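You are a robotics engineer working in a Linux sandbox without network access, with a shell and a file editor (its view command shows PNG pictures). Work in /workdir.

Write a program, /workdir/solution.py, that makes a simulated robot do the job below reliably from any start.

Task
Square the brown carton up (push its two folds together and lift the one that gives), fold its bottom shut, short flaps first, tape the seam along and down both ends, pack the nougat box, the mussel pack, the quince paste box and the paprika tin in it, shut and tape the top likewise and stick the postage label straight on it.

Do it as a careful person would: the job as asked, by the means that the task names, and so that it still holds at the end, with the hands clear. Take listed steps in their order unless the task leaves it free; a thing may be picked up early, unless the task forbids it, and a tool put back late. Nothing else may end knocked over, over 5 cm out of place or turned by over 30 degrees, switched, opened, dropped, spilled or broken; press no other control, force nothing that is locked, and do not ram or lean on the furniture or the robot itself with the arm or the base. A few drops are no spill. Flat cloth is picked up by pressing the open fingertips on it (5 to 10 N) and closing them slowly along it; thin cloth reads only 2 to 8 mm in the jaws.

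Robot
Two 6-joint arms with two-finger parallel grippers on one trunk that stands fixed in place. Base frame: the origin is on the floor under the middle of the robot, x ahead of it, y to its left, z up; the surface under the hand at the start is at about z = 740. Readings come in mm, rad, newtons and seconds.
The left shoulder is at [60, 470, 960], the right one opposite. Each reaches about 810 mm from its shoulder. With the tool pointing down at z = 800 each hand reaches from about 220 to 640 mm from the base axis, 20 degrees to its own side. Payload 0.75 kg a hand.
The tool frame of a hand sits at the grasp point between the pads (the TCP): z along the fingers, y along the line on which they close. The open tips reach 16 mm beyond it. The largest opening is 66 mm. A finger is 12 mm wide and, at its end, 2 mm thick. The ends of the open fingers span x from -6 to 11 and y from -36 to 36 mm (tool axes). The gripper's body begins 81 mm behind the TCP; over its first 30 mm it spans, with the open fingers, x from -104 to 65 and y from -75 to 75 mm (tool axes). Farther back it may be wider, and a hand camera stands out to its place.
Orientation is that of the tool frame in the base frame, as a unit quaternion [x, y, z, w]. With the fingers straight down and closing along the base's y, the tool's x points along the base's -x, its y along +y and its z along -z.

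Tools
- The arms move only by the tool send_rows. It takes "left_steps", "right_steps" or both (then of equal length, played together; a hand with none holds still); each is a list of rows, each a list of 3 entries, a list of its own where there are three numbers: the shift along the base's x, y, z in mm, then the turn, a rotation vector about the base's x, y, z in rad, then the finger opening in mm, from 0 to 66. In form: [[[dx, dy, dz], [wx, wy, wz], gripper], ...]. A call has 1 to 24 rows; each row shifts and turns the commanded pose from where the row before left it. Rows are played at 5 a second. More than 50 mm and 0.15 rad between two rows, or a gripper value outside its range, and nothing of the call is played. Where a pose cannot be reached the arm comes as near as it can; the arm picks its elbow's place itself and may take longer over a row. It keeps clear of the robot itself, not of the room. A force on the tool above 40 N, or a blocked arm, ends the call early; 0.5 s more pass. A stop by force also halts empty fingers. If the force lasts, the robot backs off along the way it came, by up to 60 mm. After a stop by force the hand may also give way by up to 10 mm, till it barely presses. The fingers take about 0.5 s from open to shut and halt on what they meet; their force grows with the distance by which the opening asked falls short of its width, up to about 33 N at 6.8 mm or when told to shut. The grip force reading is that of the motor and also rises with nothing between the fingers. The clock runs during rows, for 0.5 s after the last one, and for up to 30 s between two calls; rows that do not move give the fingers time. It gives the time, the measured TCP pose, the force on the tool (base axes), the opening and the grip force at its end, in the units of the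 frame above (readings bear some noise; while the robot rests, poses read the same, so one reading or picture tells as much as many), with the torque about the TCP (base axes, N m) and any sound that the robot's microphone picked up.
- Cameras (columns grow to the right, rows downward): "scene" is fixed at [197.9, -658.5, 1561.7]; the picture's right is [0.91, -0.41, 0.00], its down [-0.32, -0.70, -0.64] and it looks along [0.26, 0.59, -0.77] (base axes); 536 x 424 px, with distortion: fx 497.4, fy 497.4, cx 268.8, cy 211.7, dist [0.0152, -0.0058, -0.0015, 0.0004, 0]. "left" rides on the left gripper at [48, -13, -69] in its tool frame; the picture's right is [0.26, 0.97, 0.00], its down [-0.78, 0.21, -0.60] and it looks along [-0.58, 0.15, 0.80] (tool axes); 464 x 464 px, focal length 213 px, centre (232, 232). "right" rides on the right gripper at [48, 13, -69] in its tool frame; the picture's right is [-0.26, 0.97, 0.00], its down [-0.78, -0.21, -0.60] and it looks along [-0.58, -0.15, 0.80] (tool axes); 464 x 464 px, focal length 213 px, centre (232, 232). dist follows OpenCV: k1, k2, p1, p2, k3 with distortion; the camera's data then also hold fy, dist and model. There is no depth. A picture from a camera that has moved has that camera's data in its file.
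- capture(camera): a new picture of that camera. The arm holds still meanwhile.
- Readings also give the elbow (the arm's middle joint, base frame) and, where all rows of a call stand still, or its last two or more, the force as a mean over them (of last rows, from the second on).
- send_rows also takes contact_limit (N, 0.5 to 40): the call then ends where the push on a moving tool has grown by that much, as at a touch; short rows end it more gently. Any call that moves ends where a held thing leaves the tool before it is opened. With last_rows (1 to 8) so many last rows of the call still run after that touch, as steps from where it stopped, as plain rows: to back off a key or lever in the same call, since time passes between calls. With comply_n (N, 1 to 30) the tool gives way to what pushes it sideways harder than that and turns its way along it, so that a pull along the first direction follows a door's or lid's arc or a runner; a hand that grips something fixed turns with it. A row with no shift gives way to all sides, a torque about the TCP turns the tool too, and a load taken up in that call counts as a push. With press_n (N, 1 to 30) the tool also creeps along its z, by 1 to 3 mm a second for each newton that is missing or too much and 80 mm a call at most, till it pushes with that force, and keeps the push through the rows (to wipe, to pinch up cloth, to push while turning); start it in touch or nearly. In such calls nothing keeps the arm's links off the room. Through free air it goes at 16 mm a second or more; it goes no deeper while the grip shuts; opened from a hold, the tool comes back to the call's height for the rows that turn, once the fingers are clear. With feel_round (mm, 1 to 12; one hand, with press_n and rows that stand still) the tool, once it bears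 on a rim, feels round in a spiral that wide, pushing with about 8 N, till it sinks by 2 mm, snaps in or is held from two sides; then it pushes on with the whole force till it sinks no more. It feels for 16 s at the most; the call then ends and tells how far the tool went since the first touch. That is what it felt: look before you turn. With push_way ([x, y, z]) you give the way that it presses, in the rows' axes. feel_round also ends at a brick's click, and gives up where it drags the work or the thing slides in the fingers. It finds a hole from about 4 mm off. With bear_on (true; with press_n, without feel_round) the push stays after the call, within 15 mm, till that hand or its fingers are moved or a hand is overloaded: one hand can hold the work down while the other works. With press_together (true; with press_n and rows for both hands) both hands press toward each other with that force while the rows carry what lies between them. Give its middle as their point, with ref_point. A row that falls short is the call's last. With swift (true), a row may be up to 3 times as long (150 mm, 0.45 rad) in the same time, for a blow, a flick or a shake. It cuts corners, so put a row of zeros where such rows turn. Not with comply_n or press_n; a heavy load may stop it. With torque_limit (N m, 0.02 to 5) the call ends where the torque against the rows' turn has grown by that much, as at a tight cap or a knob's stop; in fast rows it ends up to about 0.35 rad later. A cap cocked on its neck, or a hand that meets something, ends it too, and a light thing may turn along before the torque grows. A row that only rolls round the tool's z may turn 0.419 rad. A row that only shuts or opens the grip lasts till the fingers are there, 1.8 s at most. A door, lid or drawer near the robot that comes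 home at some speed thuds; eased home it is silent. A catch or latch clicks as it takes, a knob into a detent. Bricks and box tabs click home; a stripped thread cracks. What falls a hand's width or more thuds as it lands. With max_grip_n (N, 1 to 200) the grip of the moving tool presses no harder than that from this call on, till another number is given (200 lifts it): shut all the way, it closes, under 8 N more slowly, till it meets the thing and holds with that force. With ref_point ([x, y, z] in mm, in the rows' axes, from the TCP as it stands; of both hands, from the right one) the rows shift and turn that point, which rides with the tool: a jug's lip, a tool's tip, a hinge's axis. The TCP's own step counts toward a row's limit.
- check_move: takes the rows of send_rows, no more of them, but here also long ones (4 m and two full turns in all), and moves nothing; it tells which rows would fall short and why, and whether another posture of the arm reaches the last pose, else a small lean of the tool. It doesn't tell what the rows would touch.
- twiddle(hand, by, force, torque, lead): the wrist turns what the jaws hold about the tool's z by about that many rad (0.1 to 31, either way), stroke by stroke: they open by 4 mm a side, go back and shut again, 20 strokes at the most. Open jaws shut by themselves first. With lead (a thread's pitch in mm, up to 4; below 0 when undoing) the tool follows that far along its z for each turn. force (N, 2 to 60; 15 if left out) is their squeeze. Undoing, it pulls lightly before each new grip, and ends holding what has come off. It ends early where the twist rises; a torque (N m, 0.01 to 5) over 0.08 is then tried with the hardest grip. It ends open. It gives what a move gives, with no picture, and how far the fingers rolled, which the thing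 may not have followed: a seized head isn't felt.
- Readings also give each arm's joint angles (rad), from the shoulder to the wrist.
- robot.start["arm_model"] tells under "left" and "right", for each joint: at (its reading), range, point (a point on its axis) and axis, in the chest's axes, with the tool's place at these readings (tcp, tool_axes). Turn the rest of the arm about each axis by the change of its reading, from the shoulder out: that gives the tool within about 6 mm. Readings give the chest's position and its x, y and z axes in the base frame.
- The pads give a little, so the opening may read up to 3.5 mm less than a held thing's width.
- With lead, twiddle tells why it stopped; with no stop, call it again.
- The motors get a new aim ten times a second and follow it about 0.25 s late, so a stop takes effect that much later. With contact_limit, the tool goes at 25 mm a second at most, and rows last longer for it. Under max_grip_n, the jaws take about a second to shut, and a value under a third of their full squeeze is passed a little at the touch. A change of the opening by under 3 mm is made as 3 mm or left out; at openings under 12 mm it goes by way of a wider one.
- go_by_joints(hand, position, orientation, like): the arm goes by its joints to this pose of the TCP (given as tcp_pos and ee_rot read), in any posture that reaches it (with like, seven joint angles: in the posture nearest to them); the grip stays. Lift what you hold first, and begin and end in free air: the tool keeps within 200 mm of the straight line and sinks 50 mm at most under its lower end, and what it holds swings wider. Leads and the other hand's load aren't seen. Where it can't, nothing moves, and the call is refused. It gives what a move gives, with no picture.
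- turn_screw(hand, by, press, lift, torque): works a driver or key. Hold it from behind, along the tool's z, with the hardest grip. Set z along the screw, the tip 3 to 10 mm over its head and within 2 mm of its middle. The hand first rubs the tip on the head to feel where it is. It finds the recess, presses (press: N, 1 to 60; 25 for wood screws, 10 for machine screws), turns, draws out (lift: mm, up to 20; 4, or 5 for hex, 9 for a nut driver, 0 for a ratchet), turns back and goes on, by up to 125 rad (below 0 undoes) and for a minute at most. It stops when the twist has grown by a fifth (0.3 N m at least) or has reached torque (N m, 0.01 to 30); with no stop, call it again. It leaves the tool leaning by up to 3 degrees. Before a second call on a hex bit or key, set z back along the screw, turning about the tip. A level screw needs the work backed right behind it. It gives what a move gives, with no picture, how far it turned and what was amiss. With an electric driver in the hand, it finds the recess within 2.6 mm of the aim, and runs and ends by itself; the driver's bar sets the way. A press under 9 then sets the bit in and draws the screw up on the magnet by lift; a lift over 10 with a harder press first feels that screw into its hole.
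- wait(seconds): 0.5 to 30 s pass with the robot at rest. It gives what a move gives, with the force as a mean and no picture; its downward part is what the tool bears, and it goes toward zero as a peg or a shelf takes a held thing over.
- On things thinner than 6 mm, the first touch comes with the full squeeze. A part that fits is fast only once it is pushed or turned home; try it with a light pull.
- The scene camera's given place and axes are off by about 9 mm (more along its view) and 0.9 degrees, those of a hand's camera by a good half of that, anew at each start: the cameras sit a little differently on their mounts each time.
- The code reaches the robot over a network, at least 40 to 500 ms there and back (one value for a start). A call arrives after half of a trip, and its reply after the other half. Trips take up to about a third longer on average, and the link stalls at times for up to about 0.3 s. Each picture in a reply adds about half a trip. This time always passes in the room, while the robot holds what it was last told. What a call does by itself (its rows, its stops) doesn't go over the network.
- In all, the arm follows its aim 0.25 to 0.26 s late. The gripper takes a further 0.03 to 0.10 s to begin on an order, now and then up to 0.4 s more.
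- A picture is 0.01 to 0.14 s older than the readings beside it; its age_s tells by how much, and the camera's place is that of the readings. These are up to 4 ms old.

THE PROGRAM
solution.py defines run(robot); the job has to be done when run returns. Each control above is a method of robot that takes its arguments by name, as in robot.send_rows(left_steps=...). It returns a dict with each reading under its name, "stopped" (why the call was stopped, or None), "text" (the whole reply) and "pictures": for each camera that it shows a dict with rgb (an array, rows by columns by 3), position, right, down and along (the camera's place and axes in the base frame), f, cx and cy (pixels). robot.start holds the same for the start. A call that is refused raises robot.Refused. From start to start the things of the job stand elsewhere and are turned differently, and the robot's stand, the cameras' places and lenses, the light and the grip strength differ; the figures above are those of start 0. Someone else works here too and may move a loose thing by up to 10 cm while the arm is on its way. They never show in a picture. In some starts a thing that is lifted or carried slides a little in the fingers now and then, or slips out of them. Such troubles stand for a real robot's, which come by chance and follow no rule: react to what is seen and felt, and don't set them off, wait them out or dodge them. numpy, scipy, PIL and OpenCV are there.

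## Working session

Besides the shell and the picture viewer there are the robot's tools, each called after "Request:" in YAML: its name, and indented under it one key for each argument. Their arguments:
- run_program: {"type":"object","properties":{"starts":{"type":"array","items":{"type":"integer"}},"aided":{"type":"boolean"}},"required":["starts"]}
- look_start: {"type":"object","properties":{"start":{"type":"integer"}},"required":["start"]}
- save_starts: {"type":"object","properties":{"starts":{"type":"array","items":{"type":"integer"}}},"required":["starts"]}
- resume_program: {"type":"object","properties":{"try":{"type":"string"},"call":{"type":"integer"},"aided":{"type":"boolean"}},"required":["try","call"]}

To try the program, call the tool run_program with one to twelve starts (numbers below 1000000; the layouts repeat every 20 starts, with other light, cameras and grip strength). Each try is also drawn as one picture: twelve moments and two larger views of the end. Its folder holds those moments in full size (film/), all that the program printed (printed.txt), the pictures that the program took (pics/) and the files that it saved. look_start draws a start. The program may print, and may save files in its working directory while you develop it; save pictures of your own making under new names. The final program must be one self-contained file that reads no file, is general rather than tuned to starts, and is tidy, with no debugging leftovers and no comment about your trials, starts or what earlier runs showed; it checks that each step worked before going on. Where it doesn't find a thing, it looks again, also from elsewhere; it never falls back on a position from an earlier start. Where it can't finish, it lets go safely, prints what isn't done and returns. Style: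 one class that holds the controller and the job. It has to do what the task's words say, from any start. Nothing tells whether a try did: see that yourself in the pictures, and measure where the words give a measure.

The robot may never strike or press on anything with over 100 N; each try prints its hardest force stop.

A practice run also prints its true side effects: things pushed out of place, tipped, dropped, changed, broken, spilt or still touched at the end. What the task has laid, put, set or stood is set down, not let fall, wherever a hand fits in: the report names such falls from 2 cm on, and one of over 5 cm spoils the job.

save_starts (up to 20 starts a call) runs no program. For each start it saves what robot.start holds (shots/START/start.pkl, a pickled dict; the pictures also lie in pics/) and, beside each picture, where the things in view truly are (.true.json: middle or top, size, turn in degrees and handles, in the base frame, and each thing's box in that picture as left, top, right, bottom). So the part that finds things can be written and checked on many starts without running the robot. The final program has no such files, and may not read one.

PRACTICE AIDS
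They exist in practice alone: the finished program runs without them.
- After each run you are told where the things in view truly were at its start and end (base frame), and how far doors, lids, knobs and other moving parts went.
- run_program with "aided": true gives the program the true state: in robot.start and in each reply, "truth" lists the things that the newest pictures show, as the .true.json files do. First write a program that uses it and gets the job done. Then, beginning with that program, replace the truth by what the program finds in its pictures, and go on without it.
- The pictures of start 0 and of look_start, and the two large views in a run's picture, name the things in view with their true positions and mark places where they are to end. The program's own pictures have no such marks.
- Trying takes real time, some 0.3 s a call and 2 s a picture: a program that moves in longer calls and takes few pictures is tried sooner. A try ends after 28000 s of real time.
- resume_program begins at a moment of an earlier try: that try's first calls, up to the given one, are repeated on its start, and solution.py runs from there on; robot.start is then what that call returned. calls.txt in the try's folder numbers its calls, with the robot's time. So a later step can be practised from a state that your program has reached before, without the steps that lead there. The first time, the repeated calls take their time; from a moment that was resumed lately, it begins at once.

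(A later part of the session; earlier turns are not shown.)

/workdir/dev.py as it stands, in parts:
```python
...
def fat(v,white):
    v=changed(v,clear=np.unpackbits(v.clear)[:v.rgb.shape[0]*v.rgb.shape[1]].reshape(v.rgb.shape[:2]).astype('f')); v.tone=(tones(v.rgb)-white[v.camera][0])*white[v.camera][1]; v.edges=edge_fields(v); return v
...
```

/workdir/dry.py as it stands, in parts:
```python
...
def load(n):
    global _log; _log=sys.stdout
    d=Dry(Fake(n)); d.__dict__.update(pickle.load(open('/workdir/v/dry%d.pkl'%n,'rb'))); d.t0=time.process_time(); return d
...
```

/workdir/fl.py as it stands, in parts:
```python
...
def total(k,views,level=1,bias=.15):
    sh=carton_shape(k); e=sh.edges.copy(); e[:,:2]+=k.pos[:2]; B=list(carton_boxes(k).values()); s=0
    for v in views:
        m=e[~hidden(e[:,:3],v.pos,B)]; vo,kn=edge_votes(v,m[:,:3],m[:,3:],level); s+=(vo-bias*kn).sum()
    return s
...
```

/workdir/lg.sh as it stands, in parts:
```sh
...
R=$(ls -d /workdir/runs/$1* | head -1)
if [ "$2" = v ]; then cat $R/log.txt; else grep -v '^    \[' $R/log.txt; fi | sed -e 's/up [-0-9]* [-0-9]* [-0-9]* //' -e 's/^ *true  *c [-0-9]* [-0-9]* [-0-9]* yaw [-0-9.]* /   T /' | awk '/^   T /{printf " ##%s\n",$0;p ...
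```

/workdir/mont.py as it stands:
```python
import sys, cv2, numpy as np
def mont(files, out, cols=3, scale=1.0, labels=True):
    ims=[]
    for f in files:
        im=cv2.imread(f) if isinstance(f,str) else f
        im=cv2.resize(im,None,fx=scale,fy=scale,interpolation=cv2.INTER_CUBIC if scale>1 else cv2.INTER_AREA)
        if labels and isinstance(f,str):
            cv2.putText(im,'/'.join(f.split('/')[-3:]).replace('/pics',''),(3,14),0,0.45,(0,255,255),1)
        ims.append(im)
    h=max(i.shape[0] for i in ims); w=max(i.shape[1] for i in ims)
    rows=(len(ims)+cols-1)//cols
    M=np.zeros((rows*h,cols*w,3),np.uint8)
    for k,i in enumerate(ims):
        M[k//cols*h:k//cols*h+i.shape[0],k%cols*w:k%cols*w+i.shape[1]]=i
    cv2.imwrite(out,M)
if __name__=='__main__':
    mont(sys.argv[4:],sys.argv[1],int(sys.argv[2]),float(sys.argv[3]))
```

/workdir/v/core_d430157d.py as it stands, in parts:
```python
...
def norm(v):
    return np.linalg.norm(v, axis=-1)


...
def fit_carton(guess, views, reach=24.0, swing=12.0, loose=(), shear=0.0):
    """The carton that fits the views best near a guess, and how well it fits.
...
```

```bash
cd /workdir; export OMP_NUM_THREADS=1 OPENBLAS_NUM_THREADS=1; cat > ck2.py <<'EOF'
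from fl import *
for f in sorted(glob.glob('/workdir/runs/*/fit_*.pkl')):
    d=pickle.load(open(f,'rb')); t=d['true']
    if t is None or d['f'].get('reach',1)!=112: continue
    V=[fat(v,d['white']) for v in d['views']]; g=d['guesses'][0]
    a=fit_carton(g,V,reach=0,swing=0); o=d['fit']
    print(f[14:-4],'%.2f %.0f d%.0f | %.2f %.0f d%.0f'%(a.score,total(a,V),norm(a.pos-t.pos),o.score,total(o,V),norm(o.pos-t.pos)))
EOF
python3 ck2.py; cat v/c0.txt v/c1.txt | sed 's/d */d/g' | awk '{m=substr($13,2)+0; if(m>15) print $11,$12,$15,$16,$17}' | sort -n | tail -8;  python3 fv.py 092_start1:178
```

```text
088_start6/fit_0114 0.32 122 d5 | 0.32 97 d2
088_start6/fit_0131 0.36 101 d1 | 0.33 87 d3
088_start6/fit_0146 0.23 34 d1 | 0.17 -5 d112
088_start6/fit_0165 0.17 19 d4 | 0.15 8 d136
088_start6/fit_0269 0.16 15 d23 | 0.27 7 d24
090_start6/fit_0541 0.25 33 d4 | 0.24 32 d4
091_start14/fit_0218 0.26 56 d2 | 0.26 56 d2
091_start9/fit_0155 0.26 49 d3 | 0.26 49 d3
091_start9/fit_0174 0.12 6 d2 | 0.15 17 d134
091_start9/fit_0193 0.25 43 d1 | 0.25 43 d1
091_start9/fit_0329 0.24 57 d5 | 0.24 57 d5
092_start1/fit_0178 0.23 34 d2 | 0.34 64 d159
092_start1/fit_0193 0.23 33 d2 | 0.34 62 d159
092_start1/fit_0206 0.23 35 d1 | 0.35 65 d159
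092_start1/fit_0219 0.24 35 d2 | 0.35 64 d159
092_start2/fit_0137 0.22 31 d3 | 0.30 61 d142
092_start2/fit_0161 0.23 27 d1 | 0.24 34 d155
```

```bash
cd /workdir; sed -n '/CK seal/,$p' runs/092_start3/log.txt | sed 's/up [-0-9]* [-0-9]* [-0-9]* //' | cut -c1-170
```

```text
CK seal  call 290 t 564
   [297] fit 0.39 c 404 -172 860 yaw -23.7 th 88 fl 0 90 -3 87 | 0 0 0 0 (lrs, 0 s)
         true    c 404 -173 860 yaw -23.5 th 87 fl 0 91 -1 92 | 0 -0 1 -1  err -0 1 0 -0.2
    [298] fold_and_hold:1908 l 447 -66 957 e 1 -0 -4 F -11 12 1 gap 0.0 | r 357 -273 966 e 1 -0 -0 F 2 -2 5 gap 0.0 
    [299] fold_and_hold:1909 l 413 -139 922 e -0 -1 2 F 4 -4 8 gap 0.0 | r 390 -202 924 e 2 -0 2 F 3 -0 10 gap 0.0 
    [300] fold_and_hold:1910 r 388 -200 924 e 1 1 1 F 6 3 20 gap 0.0 
    [301] fold_and_hold:1911 l 354 -152 923 e 5 3 -1 F 6 -6 6 gap 0.0 
    [302] fold_and_hold:1912 l 349 -153 921 e -0 1 -3 F 8 -11 23 gap 0.0 | r 388 -201 924 e 0 1 1 F -2 -2 8 gap 0.0 
    [303] fold_and_hold:1914 r 370 -240 1008 e -2 -2 -5 F 0 1 -8 gap 0.0 
   [306] fit 0.34 c 402 -165 860 yaw -26.9 th 90 fl 87 90 87 90 | 0 0 0 0 (rs, 1 s)
         true    c 404 -167 860 yaw -26.1 th 87 fl 90 91 87 93 | 1 -0 0 -1  err -2 2 0 -0.8
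   [308] spot gun moved 1.8 e 0.66 c 0.62 502 -537 776 356 err -1 1 0 -0.3 tilt 0
    [309] approach:1409 r 445 -549 804 e -0 2 -3 F -8 1 4 gap 59.5 
    [313] grasp:1429 r 449 -551 766 e 1 0 -1 F -6 3 8 gap 59.5 
    [314] grasp:1433 r 450 -551 766 e 2 -0 -1 F -8 1 4 gap 21.8 
    [315] grasp:1440 r 445 -550 779 e -3 1 -8 F 7 -2 -17 gap 21.8 
    [316] grasp:1441 r 445 -551 876 e -3 -0 -11 F 11 -2 -12 gap 21.8 
    [319] lay_tape:1964 r 558 -236 1033 e -1 -2 -16 F 14 4 -1 gap 21.8 
    [323] meet_wall:1955 r 546 -227 1047 e 1 0 -2 F 18 4 -1 gap 21.8 
    [324] meet_wall:1955 r 544 -227 1047 e 3 -2 -2 F 18 4 -1 gap 21.8 
    [325] meet_wall:1955 r 542 -227 1046 e 5 -4 -2 F 19 3 -2 gap 21.8 
    [326] meet_wall:1955 r 540 -227 1046 e 6 -5 -2 F 20 2 -1 gap 21.8 
    [327] meet_wall:1955 r 536 -227 1046 e 6 -7 -2 F 20 2 -1 gap 21.8 
    [328] meet_wall:1955 r 533 -226 1046 e 7 -8 -2 F 19 2 -2 gap 22.1 
    [329] meet_wall:1955 r 531 -225 1046 e 8 -9 -2 F 21 2 -2 gap 22.1 
    [330] meet_wall:1955 r 527 -223 1046 e 8 -9 -3 F 20 2 -2 gap 22.4 
    [331] meet_wall:1955 r 523 -222 1046 e 7 -9 -3 F 20 1 -2 gap 22.4 
    [332] meet_wall:1957 r 520 -220 1045 e 7 -9 -3 F 20 1 -1 gap 23.1 
    [333] lay_tape:1967 r 509 -210 1123 e 1 -1 -5 F 15 5 4 gap 21.8 rip
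    [334] lay_tape:1968 r 506 -209 1120 e -1 -1 4 F 12 3 12 gap 21.8 rip
    [335] lay_tape:1969 r 416 -165 1118 e -0 -3 3 F 10 5 11 gap 21.8 rip
    [336] lay_tape:1971 l 347 -154 921 e -2 0 -3 F -7 9 5 gap 0.0 
    [337] lay_tape:1972 l 378 -89 922 e 0 2 -2 F 2 -3 5 gap 0.0 
    [338] lay_tape:1973 l 378 -88 921 e 0 2 -3 F 4 -6 25 gap 0.0 
    [339] lay_tape:1974 r 185 -46 1042 e -0 -1 -8 F 4 -10 -1 gap 22.4 rip, rip, rip, rip
    [340] lay_tape:1975 r 181 -45 1050 e -1 -2 -7 F 2 0 -9 gap 22.1 
    [341] lay_tape:1976 r 158 -33 1018 e -1 -1 -9 F -2 1 1 gap 21.8 
    [342] meet_wall:1955 r 164 -36 1017 e -2 -1 -10 F -4 12 -5 gap 21.8 
    [343] meet_wall:1955 r 167 -38 1016 e -2 -1 -11 F -4 13 -5 gap 21.8 
    [344] meet_wall:1955 r 170 -39 1017 e -3 -1 -10 F -5 14 -6 gap 21.8 
    [345] meet_wall:1955 r 171 -40 1019 e -5 0 -8 F -8 14 -4 gap 21.8 
    [346] meet_wall:1955 r 173 -41 1019 e -7 1 -8 F -8 15 -5 gap 21.8 rip
    [347] meet_wall:1957 r 177 -42 1019 e -7 2 -8 F -6 15 -4 gap 22.1 
    [348] lay_tape:1979 r 178 -44 979 e -5 0 -6 F -5 6 3 gap 22.1 rip
    [349] lay_tape:1980 r 226 -68 1028 e -13 5 -4 F -10 9 -2 gap 22.4 
    [350] lay_tape:1979 r 181 -45 976 e -6 1 -9 F -1 -9 -3 gap 22.4 
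    [351] lay_tape:1980 r 229 -68 1029 e -14 6 -3 F -11 7 -3 gap 22.4 
    [352] lay_tape:1979 r 186 -47 978 e -5 1 -7 F 0 -8 -3 gap 23.1 
    [353] lay_tape:1980 r 233 -69 1032 e -14 7 -0 F -10 6 -4 gap 23.1 
    [354] lay_tape:1982 r 193 -51 1025 e -1 -1 -8 F 2 -11 -6 gap 23.1 
    [355] lay_tape:1983 l 377 -87 922 e -0 3 -3 F -8 8 5 gap 0.0 
    [356] lay_tape:1984 l 389 -65 983 e -0 -0 -1 F -2 1 -6 gap 0.0 
  [357] ! heard snap
    [357] lay_tape:1985 r 184 -49 1131 e -1 0 -12 F 2 1 -12 gap 23.1 snap
    [361] put_back:1457 r 444 -551 780 e -5 0 -7 F -8 1 2 gap 21.8 
    [364] put_back:1459 r 452 -553 767 e 4 -2 3 F -8 1 6 gap 21.8 
    [365] let_go:1445 r 454 -553 768 e 6 -2 4 F -6 2 3 gap 59.8 
    [366] put_back:1462 r 441 -552 866 e 2 -1 -1 F 9 -2 -7 gap 59.8 
   [371] fit 0.40 c 402 -166 860 yaw -26.2 th 90 fl 90 90 90 90 | 0 0 0 0 (lrs, 0 s)
         true    c 404 -167 860 yaw -26.0 th 87 fl 90 91 90 90 | 1 -0 0 -1  err -2 2 0 -0.2
   tape cover [1. 1. 1. 0.]
  FAILED seal  : the tape does not reach down both ends @ seal:2015
   [381] fit 0.39 c 402 -166 860 yaw -26.4 th 90 fl 90 90 90 90 | 0 0 0 0 (lrs, 1 s)
         true    c 404 -167 860 yaw -26.1 th 87 fl 90 91 90 90 | 1 -0 0 -1  err -2 2 0 -0.3
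GAVE UP there is no room to work on the carton @ best_place:1545 < bring:1550 < shut:2035 < <lambda>:2359
end t 742 calls 383
```

```bash
cd /workdir; P=runs/092_start3/pics; ls $P | grep png | tail -8 | tr '\n' ' '; python3 mont.py v/a.png 3 1.2 $(ls $P/*right.png | tail -4 | head -3); grep -h "heard\|rip" runs/092_start2/log.txt | cut -c1-150 | head -20; sed -n '/meet_wall/p' runs/092_start2/log.txt | cut -c1-120
```

```text
400_left.png 402_right.png 403_scene.png 405_right.png 408_right.png 410_left.png 412_right.png 413_scene.png     [222] lay_tape:1967 r 476 -192 1130 e 0 -2 -1 F 12 5 5 gap 21.8 rip, rip
    [224] lay_tape:1969 r 386 -144 1125 e 0 -4 7 F 7 4 13 gap 21.8 rip
    [228] lay_tape:1974 r 159 -15 1046 e -0 -1 -7 F 3 -11 0 gap 22.5 rip, rip, rip, rip
  [235] ! heard snap, rip
    [235] meet_wall:1955 r 146 -10 1021 e -8 1 -8 F -9 16 -4 gap 22.0 snap, rip
    [237] lay_tape:1979 r 151 -12 980 e -6 1 -7 F -5 3 1 gap 22.2 rip
  [246] ! heard snap
  [513] ! heard thud
    [212] meet_wall:1955 r 512 -212 1050 e 1 -2 -1 F 16 3 -2 gap 21.8 
    [213] meet_wall:1955 r 510 -212 1049 e 2 -4 -2 F 16 4 -3 gap 21.8 
    [214] meet_wall:1955 r 507 -211 1049 e 2 -5 -1 F 18 3 -2 gap 21.8 
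    [215] meet_wall:1955 r 504 -210 1049 e 3 -6 -1 F 18 3 -3 gap 21.8 
    [216] meet_wall:1955 r 502 -210 1049 e 5 -8 -2 F 18 2 -2 gap 22.0 
    [217] meet_wall:1955 r 499 -208 1049 e 5 -8 -2 F 19 2 -2 gap 22.0 
    [218] meet_wall:1955 r 496 -207 1049 e 5 -8 -2 F 19 1 -3 gap 22.2 
    [219] meet_wall:1955 r 493 -204 1049 e 6 -8 -2 F 18 2 -3 gap 22.5 
    [220] meet_wall:1955 r 490 -203 1049 e 7 -9 -2 F 18 2 -4 gap 22.8 
    [221] meet_wall:1957 r 487 -202 1049 e 7 -9 -2 F 19 1 -3 gap 23.0 
    [231] meet_wall:1955 r 139 -5 1018 e -1 -2 -12 F -4 13 -7 gap 21.8 
    [232] meet_wall:1955 r 141 -6 1018 e -2 -1 -11 F -6 14 -5 gap 21.8 
    [233] meet_wall:1955 r 142 -8 1020 e -5 -1 -10 F -6 14 -6 gap 21.8 
    [234] meet_wall:1955 r 145 -9 1020 e -6 0 -9 F -7 15 -5 gap 21.8 
    [235] meet_wall:1955 r 146 -10 1021 e -8 1 -8 F -9 16 -4 gap 22.0 snap, rip
    [236] meet_wall:1957 r 150 -12 1020 e -8 1 -9 F -8 15 -5 gap 22.2 
```

View /workdir/v/a.png

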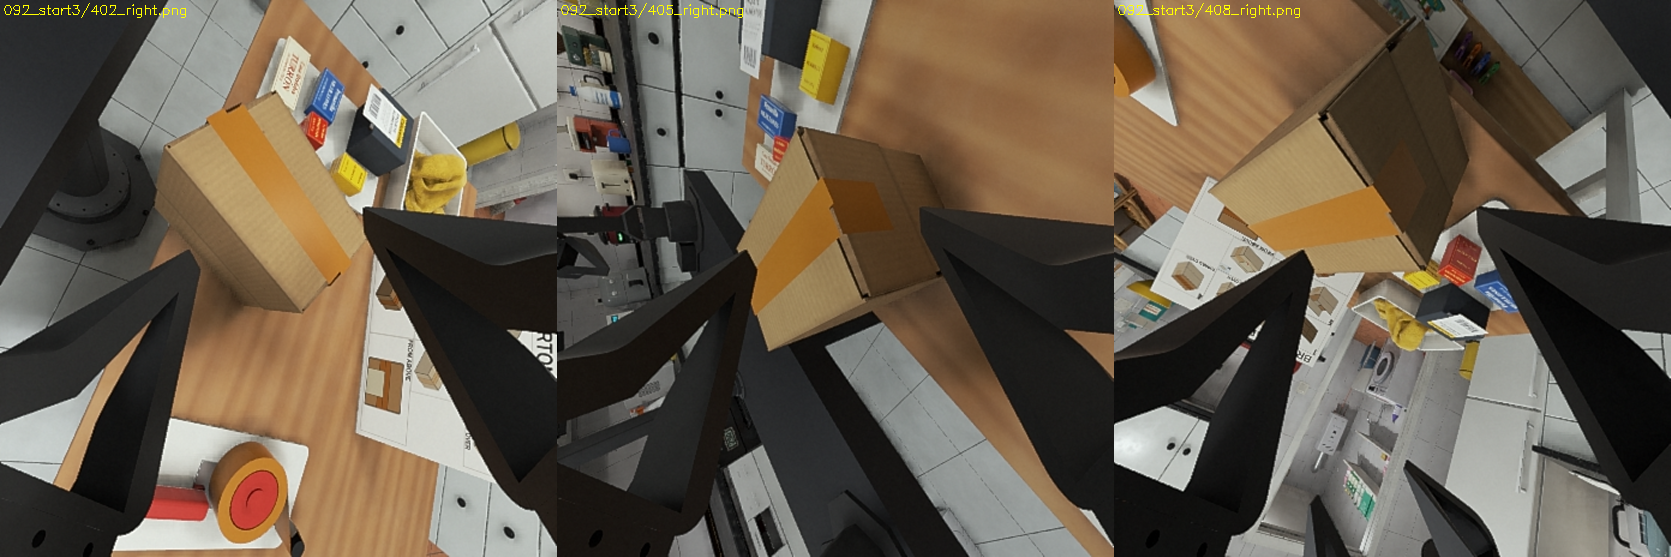

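```bash
cd /workdir; sed -n '/\[228\] lay_tape/,/tape cover/p' runs/092_start2/log.txt | cut -c1-120 | grep -v meet_wall; P=runs/092_start2/pics; ls $P | grep png | awk -F_ '$1>270 && $1<300' | tr '\n' ' '; grep -n "" runs/092_start2/calls.txt | sed -n '262,272p' | cut -c1-80
```

```text
    [228] lay_tape:1974 r 159 -15 1046 e -0 -1 -7 F 3 -11 0 gap 22.5 rip, rip, rip, rip
    [229] lay_tape:1975 r 155 -13 1053 e -1 -1 -7 F 3 -6 -5 gap 22.0 
    [230] lay_tape:1976 r 133 -1 1020 e -0 -2 -9 F -2 -1 1 gap 21.8 
  [235] ! heard snap, rip
    [237] lay_tape:1979 r 151 -12 980 e -6 1 -7 F -5 3 1 gap 22.2 rip
    [238] lay_tape:1980 r 199 -39 1031 e -13 5 -3 F -10 16 0 gap 22.5 
    [239] lay_tape:1979 r 157 -15 980 e -5 -0 -8 F 1 -7 -2 gap 22.5 
    [240] lay_tape:1980 r 201 -40 1032 e -15 6 -2 F -11 16 2 gap 22.8 
    [241] lay_tape:1979 r 157 -17 980 e -8 0 -8 F 0 -8 -2 gap 23.0 
    [242] lay_tape:1980 r 202 -41 1033 e -17 7 -1 F -12 14 1 gap 23.0 
    [243] lay_tape:1982 r 167 -21 1027 e -2 -2 -9 F 2 -11 -6 gap 22.2 
    [244] lay_tape:1983 l 355 -64 926 e 2 3 -1 F -10 10 4 gap 0.0 
    [245] lay_tape:1984 l 367 -40 985 e 0 1 -2 F -2 1 -7 gap 0.0 
  [246] ! heard snap
    [246] lay_tape:1985 r 156 -18 1134 e -3 1 -12 F -0 3 -11 gap 22.2 snap
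    [250] put_back:1457 r 362 -522 785 e -2 0 -5 F -6 0 3 gap 21.8 
    [254] put_back:1459 r 368 -522 769 e 3 1 3 F -4 3 11 gap 21.8 
    [255] let_go:1445 r 369 -522 769 e 5 0 2 F -3 2 9 gap 59.8 
    [256] put_back:1462 r 354 -522 865 e -0 0 -5 F 8 -1 -10 gap 59.8 
   [261] fit 0.39 c 372 -146 863 yaw -30.3 up 0 -100 0 th 90 fl 90 90 90 90 | 0 0 0 0 (lrs, 0 s)
         true    c 374 -144 863 yaw -28.7 up -0 -100 -0 th 88 fl 90 91 90 92 | 0 -0 2 -0  err -2 -2 0 -1.6
   tape cover [1.   1.   0.79 0.75]
291_left.png 293_right.png 294_scene.png 296_right.png 299_right.png 262:262 524.1 s send_rows
263:263 524.1 s capture
264:264 529.6 s send_rows
265:265 531.1 s send_rows
266:266 531.1 s capture
267:267 532.3 s wait
268:268 536.7 s send_rows
269:269 542.2 s send_rows
270:270 543.9 s send_rows
271:271 544.9 s send_rows
272:272 545.9 s send_rows
```

```bash
cd /workdir; P=runs/092_start2/pics; python3 mont.py v/a.png 3 1.2 $P/293_right.png $P/296_right.png $P/299_right.png; ls old | head -40; grep -n "def tape" -A48 old/st3.py | tail -60 | cut -c1-200
```

```text
an1.py
an2.py
an3.py
an4.py
an5.py
an6.py
an7.py
an8.py
cam.py
design.py
dev5.py
dev6.py
exp_buckle.py
fake.py
fake0.py
lay.py
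lib.py
src_ctx5
st1.py
st2.py
st3.py
stiff.pkl
t1.py
t2.py
t3.py
t4.py
tr.py
104-    k=d.state(); d.verbose=False; d.set_grip('right',66,max_grip_n=200); d.set_grip('left',66,max_grip_n=200)
105-    k=move_by_flap(d,k,(375,-165),-20,TOP,sides_of(k,TOP)['right'])
106-    k=crease(d,'right',k,TOP,RIGHT,to=147); k=crease(d,'right',k,TOP,LEFT,to=152); d.ck('creased')
107-    k=shut(d,k,TOP); d.ck('shut'); take_gun(d); d.ck('gun'); tape(d,k,TOP); d.ck('taped')
108-def p4(d):
109-    k=d.state(); top,s,v,up=top_frame(k,TOP); E=108.7; d.verbose=False
110-    for n in GOODS: d.world.pop(n,0)
111-    peek(d,'right',top-E*s-30*up,unit(s+.7*v-.9*up),170)
112-    peek(d,'right',vec(700,-250,830),unit(vec(1,0,-.6)),230)
113-    peek(d,'left',vec(410,203,823),unit(vec(-.3,-1,-.35)),150)
114-    peek(d,'left',vec(390,203,823),unit(vec(0,-.3,-1)),160); d.ck('seen')
115:def tape(d,k,end,down=56):
116-    top,s,v,up=top_frame(k,end); E=LENGTH/2+BOARD; h='right'; d.point[h]=(ROLLER-GRIP)@GRIP_ROT
117-    G=lambda a,z,l:gun_pose(top+a*s+z*up,l,s,up)
118-    def at():
119-        p,R=d.pose(h); r=p+R@d.point[h]-top; return vec(r@s,r@up,r@v)
120-    def go(*W,step=8,push=None):
121-        ok=d.glide(h,np.array([G(*w)[0] for w in W]),np.array([G(*w)[1] for w in W]),step=step,push=push); e=[E*np.sign(W[-1][0]),0,0]
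122-        say('   roller',I(vec(*W[-1][:2])-e[:2]),'->',I(at()-e),'F',I(d.force(h)),'M',d.now['right_moment'],'gap',d.gap(h),d.now.get('heard','')); assert ok
123-        return d.now.get('heard','')
124-    def creep(sg,z,lean):
125-        for a in range(14,-20,-4):
126-            if 'rip' in go((sg*(E+a),z,lean)): break
127-        go((sg*(E+a-3),z,lean)); return sg*(E+a-3)
128-    W=[(E+40,40,0),(E+30,-58,0),(E+12,0,0),(30,12,15),(-10,12,28),(-40,12,42),(-70,12,50),(-E,12,58),(-E-12,-55,58),(-E-12,-55,46),(-E-12,-55,35)]
129-    b=d.choose(h,np.array([[G(*w)[0] for w in W]]),np.array([[G(*w)[1] for w in W]]),ignore=('carton','arm'),least=-50); say(b.q[[0,-2]],b.room)
130-    d.verbose=False; d.travel(h,b.q[0]); go((E+30,-down,0),step=20); d.settle(h)
131-    a=creep(1,-down,0); go((a,-30,0)); go((a,-2,0))
132-    go((E+14,6,0),(E+12,20,2),(E,26,4),(E-10,22,5)); go((E-10,8,5),step=4,push=-6*up)
133-    go((30,8,15),step=12)
134-    pl,Rl=d.goal('left'); d.press({'left':0*up},2); d.glide('left',[pl+17*up,pl+17*up+70*v,pl+70*v],step=12); d.press({'left':-15*up},2)
135-    go((-10,8,28),(-40,8,42),(-E+8,8,58),step=12,push=-5*up)
136-    go((-E+4,16,58),push=0*s); go((-E-14,18,58),(-E-24,4,58),(-E-22,-14,58)); a=creep(-1,-14,58)
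137-    go((a,-35,58)); go((a,-down,58)); go((a,-down,50)); go((a,-down,43)); go((a,-down,35)); go((-E-35,-50,38)); d.point[h]=TIP
138-    d.press({'left':0*up},2); d.shift('left',60*up+30*v); d.travel('left',inverse('left',vec(380,150,1050),frame(tilted(20,-60),x=-X)))
139-    d.shift('right',vec(-10,0,110)); gun_back(d); d.state()
140-    peek(d,'right',top+E*s-20*up,unit(-s+.5*v-.7*up),170); peek(d,'right',top-E*s-30*up,unit(s+.7*v-.9*up),170)
141-def p5(d):
142-    k=d.state(); d.verbose=False
143-    k=move_by_flap(d,k,(375,-165),160,BOTTOM,sides_of(k,BOTTOM)['right'])
144-    k=shut(d,k,BOTTOM); d.ck('shut'); take_gun(d); d.ck('gun'); tape(d,k,BOTTOM); d.ck('taped')
145-def shove(d,k,xy,yaw,F=12):
146-    top,s,v,up=top_frame(k,TOP); W=WIDTH/2+BOARD; d.verbose=False; c0=k.pos+10*Z; c1=vec(*xy,c0[2]); dy=wrap(yaw-heading(s),180); S={}
147-    for h,tilts,gap in (('left',[45,55,65],0),('right',[35,45,55],66)):
148-        R,t,a,ro=tool_options(tilts,heading(v*SIDE[h])+np.array([0,15,30] if h=='left' else [0])); P=[];RR=[]
149-        for f,g,z in ((0,30,60),(0,12,0),(0,-3,0),(1,-3,0),(1,20,0),(1,35,60)):
150-            T=spin(Z,dy*f); n=T@v*-SIDE[h]; Rr=T@R if h=='right' else R; P.append(tip_pose(c0+(c1-c0)*f+(W+g)*n+z*Z,n,Rr,gap)); RR.append(Rr)
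151-        S[h]=b=d.choose(h,np.stack(P,1),np.stack(RR,1),cost=np.abs(t-50)/10,opening=gap,ignore=('carton',)); d.travel(h,b.q[0],grip=gap)
152-    go=lambda j,n:d.together({h:(b.pos[j],b.rot[j]) for h,b in S.items()},n)
153-    go(1,4); d.settle(*SIDE); d.verbose=True; go(2,3); d.press({'left':-F*v,'right':F*v}); go(3,10); d.press({h:0*v for h in SIDE}); go(4,2); go(5,3); return st(d,changed(k,pos=c1-10*Z,rot=spin(Z,
154-def take_label(d,alpha=75,tilt=65):
155-    t=d.truth['postage label']; f=d.truth['label feeder']; c=vec(*t['centre']); way=spin(Z,t['yaw']+90)@X; way*=np.sign(way@(vec(*f['centre'])-c)); side=np.cross(Z,way)
156-    d.world.pop('postage label',0); z=tilted(tilt,heading(way)+alpha); R=frame(z,y=Z)@spin(Z,vec(0,180)); tip=c-(57-13)*way-np.sign(alpha)*(38-15)*side; P=tip-R@TIP
157-    b=d.choose('left',np.stack([P-45*z+10*Z,P-35*z*[1,1,0],P,P+10*Z-15*way,P+60*Z-30*way],1),R[:,None],opening=26,least=-5); d.verbose=False
158-    d.travel('left',b.q[0],grip=26); d.glide('left',b.pos[1]); d.settle('left'); d.verbose=True; d.glide('left',b.pos[2],step=8); d.settle('left')
159-    def see(): d.state('scene','left','right'); say('   ',d.truth['postage label'])
160-    peek(d,'right',c-40*way,unit(vec(-.1,1,-.45)),260); see(); d.set_grip('left',0,rows=4); see(); d.glide('left',b.pos[3],step=5); see(); d.glide('left',b.pos[4],step=8); see()
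161-    d.label=Record(pos=(c-b.pos[2])@b.rot[2],rot=b.rot[2].T@np.column_stack([way,side,Z]))
162-def p6(d):
163-    k=d.state(); k=shove(d,k,(365,-95),-5); d.ck('shoved'); take_label(d); d.ck('label')
```

View /workdir/v/a.png

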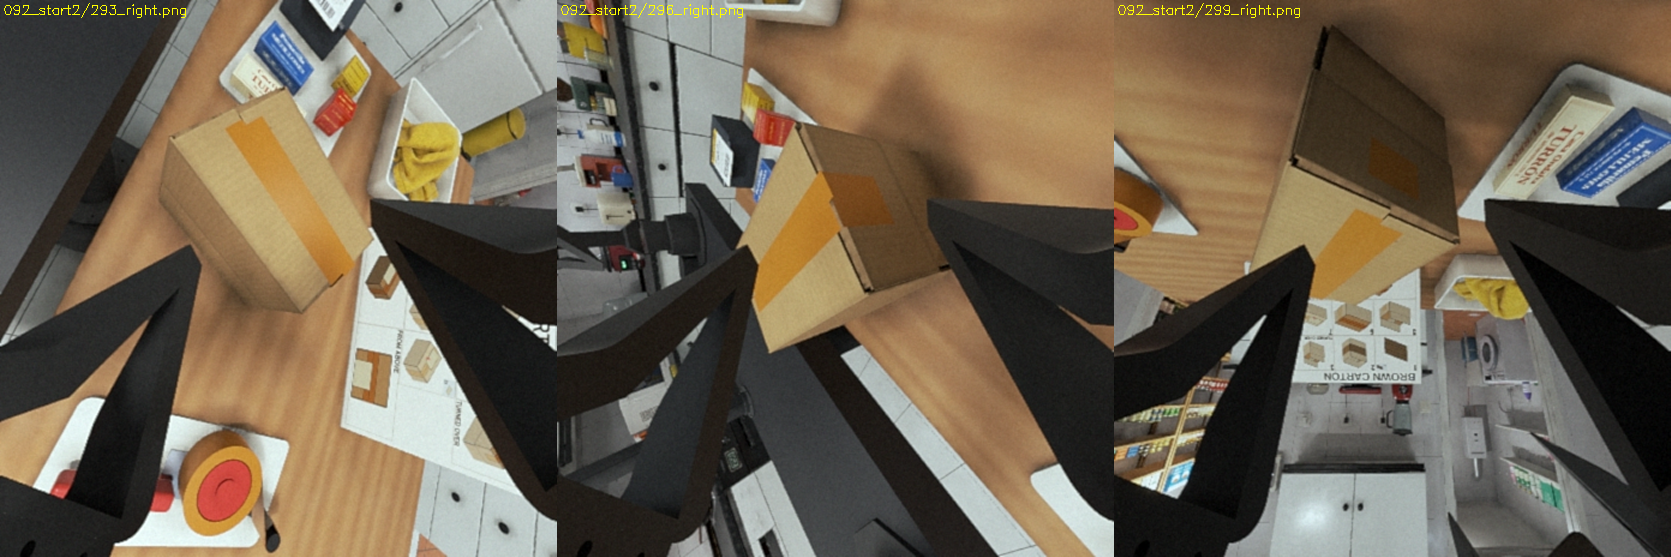

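```bash
cd /workdir; ls; wc -l src/*.py
```

```text
__pycache__
build.py
ck1.py
ck2.py
core.py
crop.py
dev.py
dry.py
dryall.sh
e1.py
ed.py
fl.py
fl2.py
fl3.py
ft.py
fv.py
last.sh
lg.sh
mkmap.py
mont.py
old
pics
q.py
runs
shots
solution.py
src
start0
sv.py
t5.py
t6.py
t7.py
t8.py
t9.py
topview.py
tv.py
v
vt.py
    59 src/00_head.py
   172 src/10_math.py
   115 src/12_vision.py
   127 src/14_match.py
   189 src/15_carton.py
    62 src/16_shapes.py
    79 src/17_fit.py
   359 src/20_motion.py
   224 src/30_eyes.py
   110 src/35_handling.py
   131 src/40_places.py
   188 src/50_square.py
   277 src/60_shut.py
   174 src/70_pack.py
    73 src/80_label.py
    27 src/90_job.py
  2366 total
```

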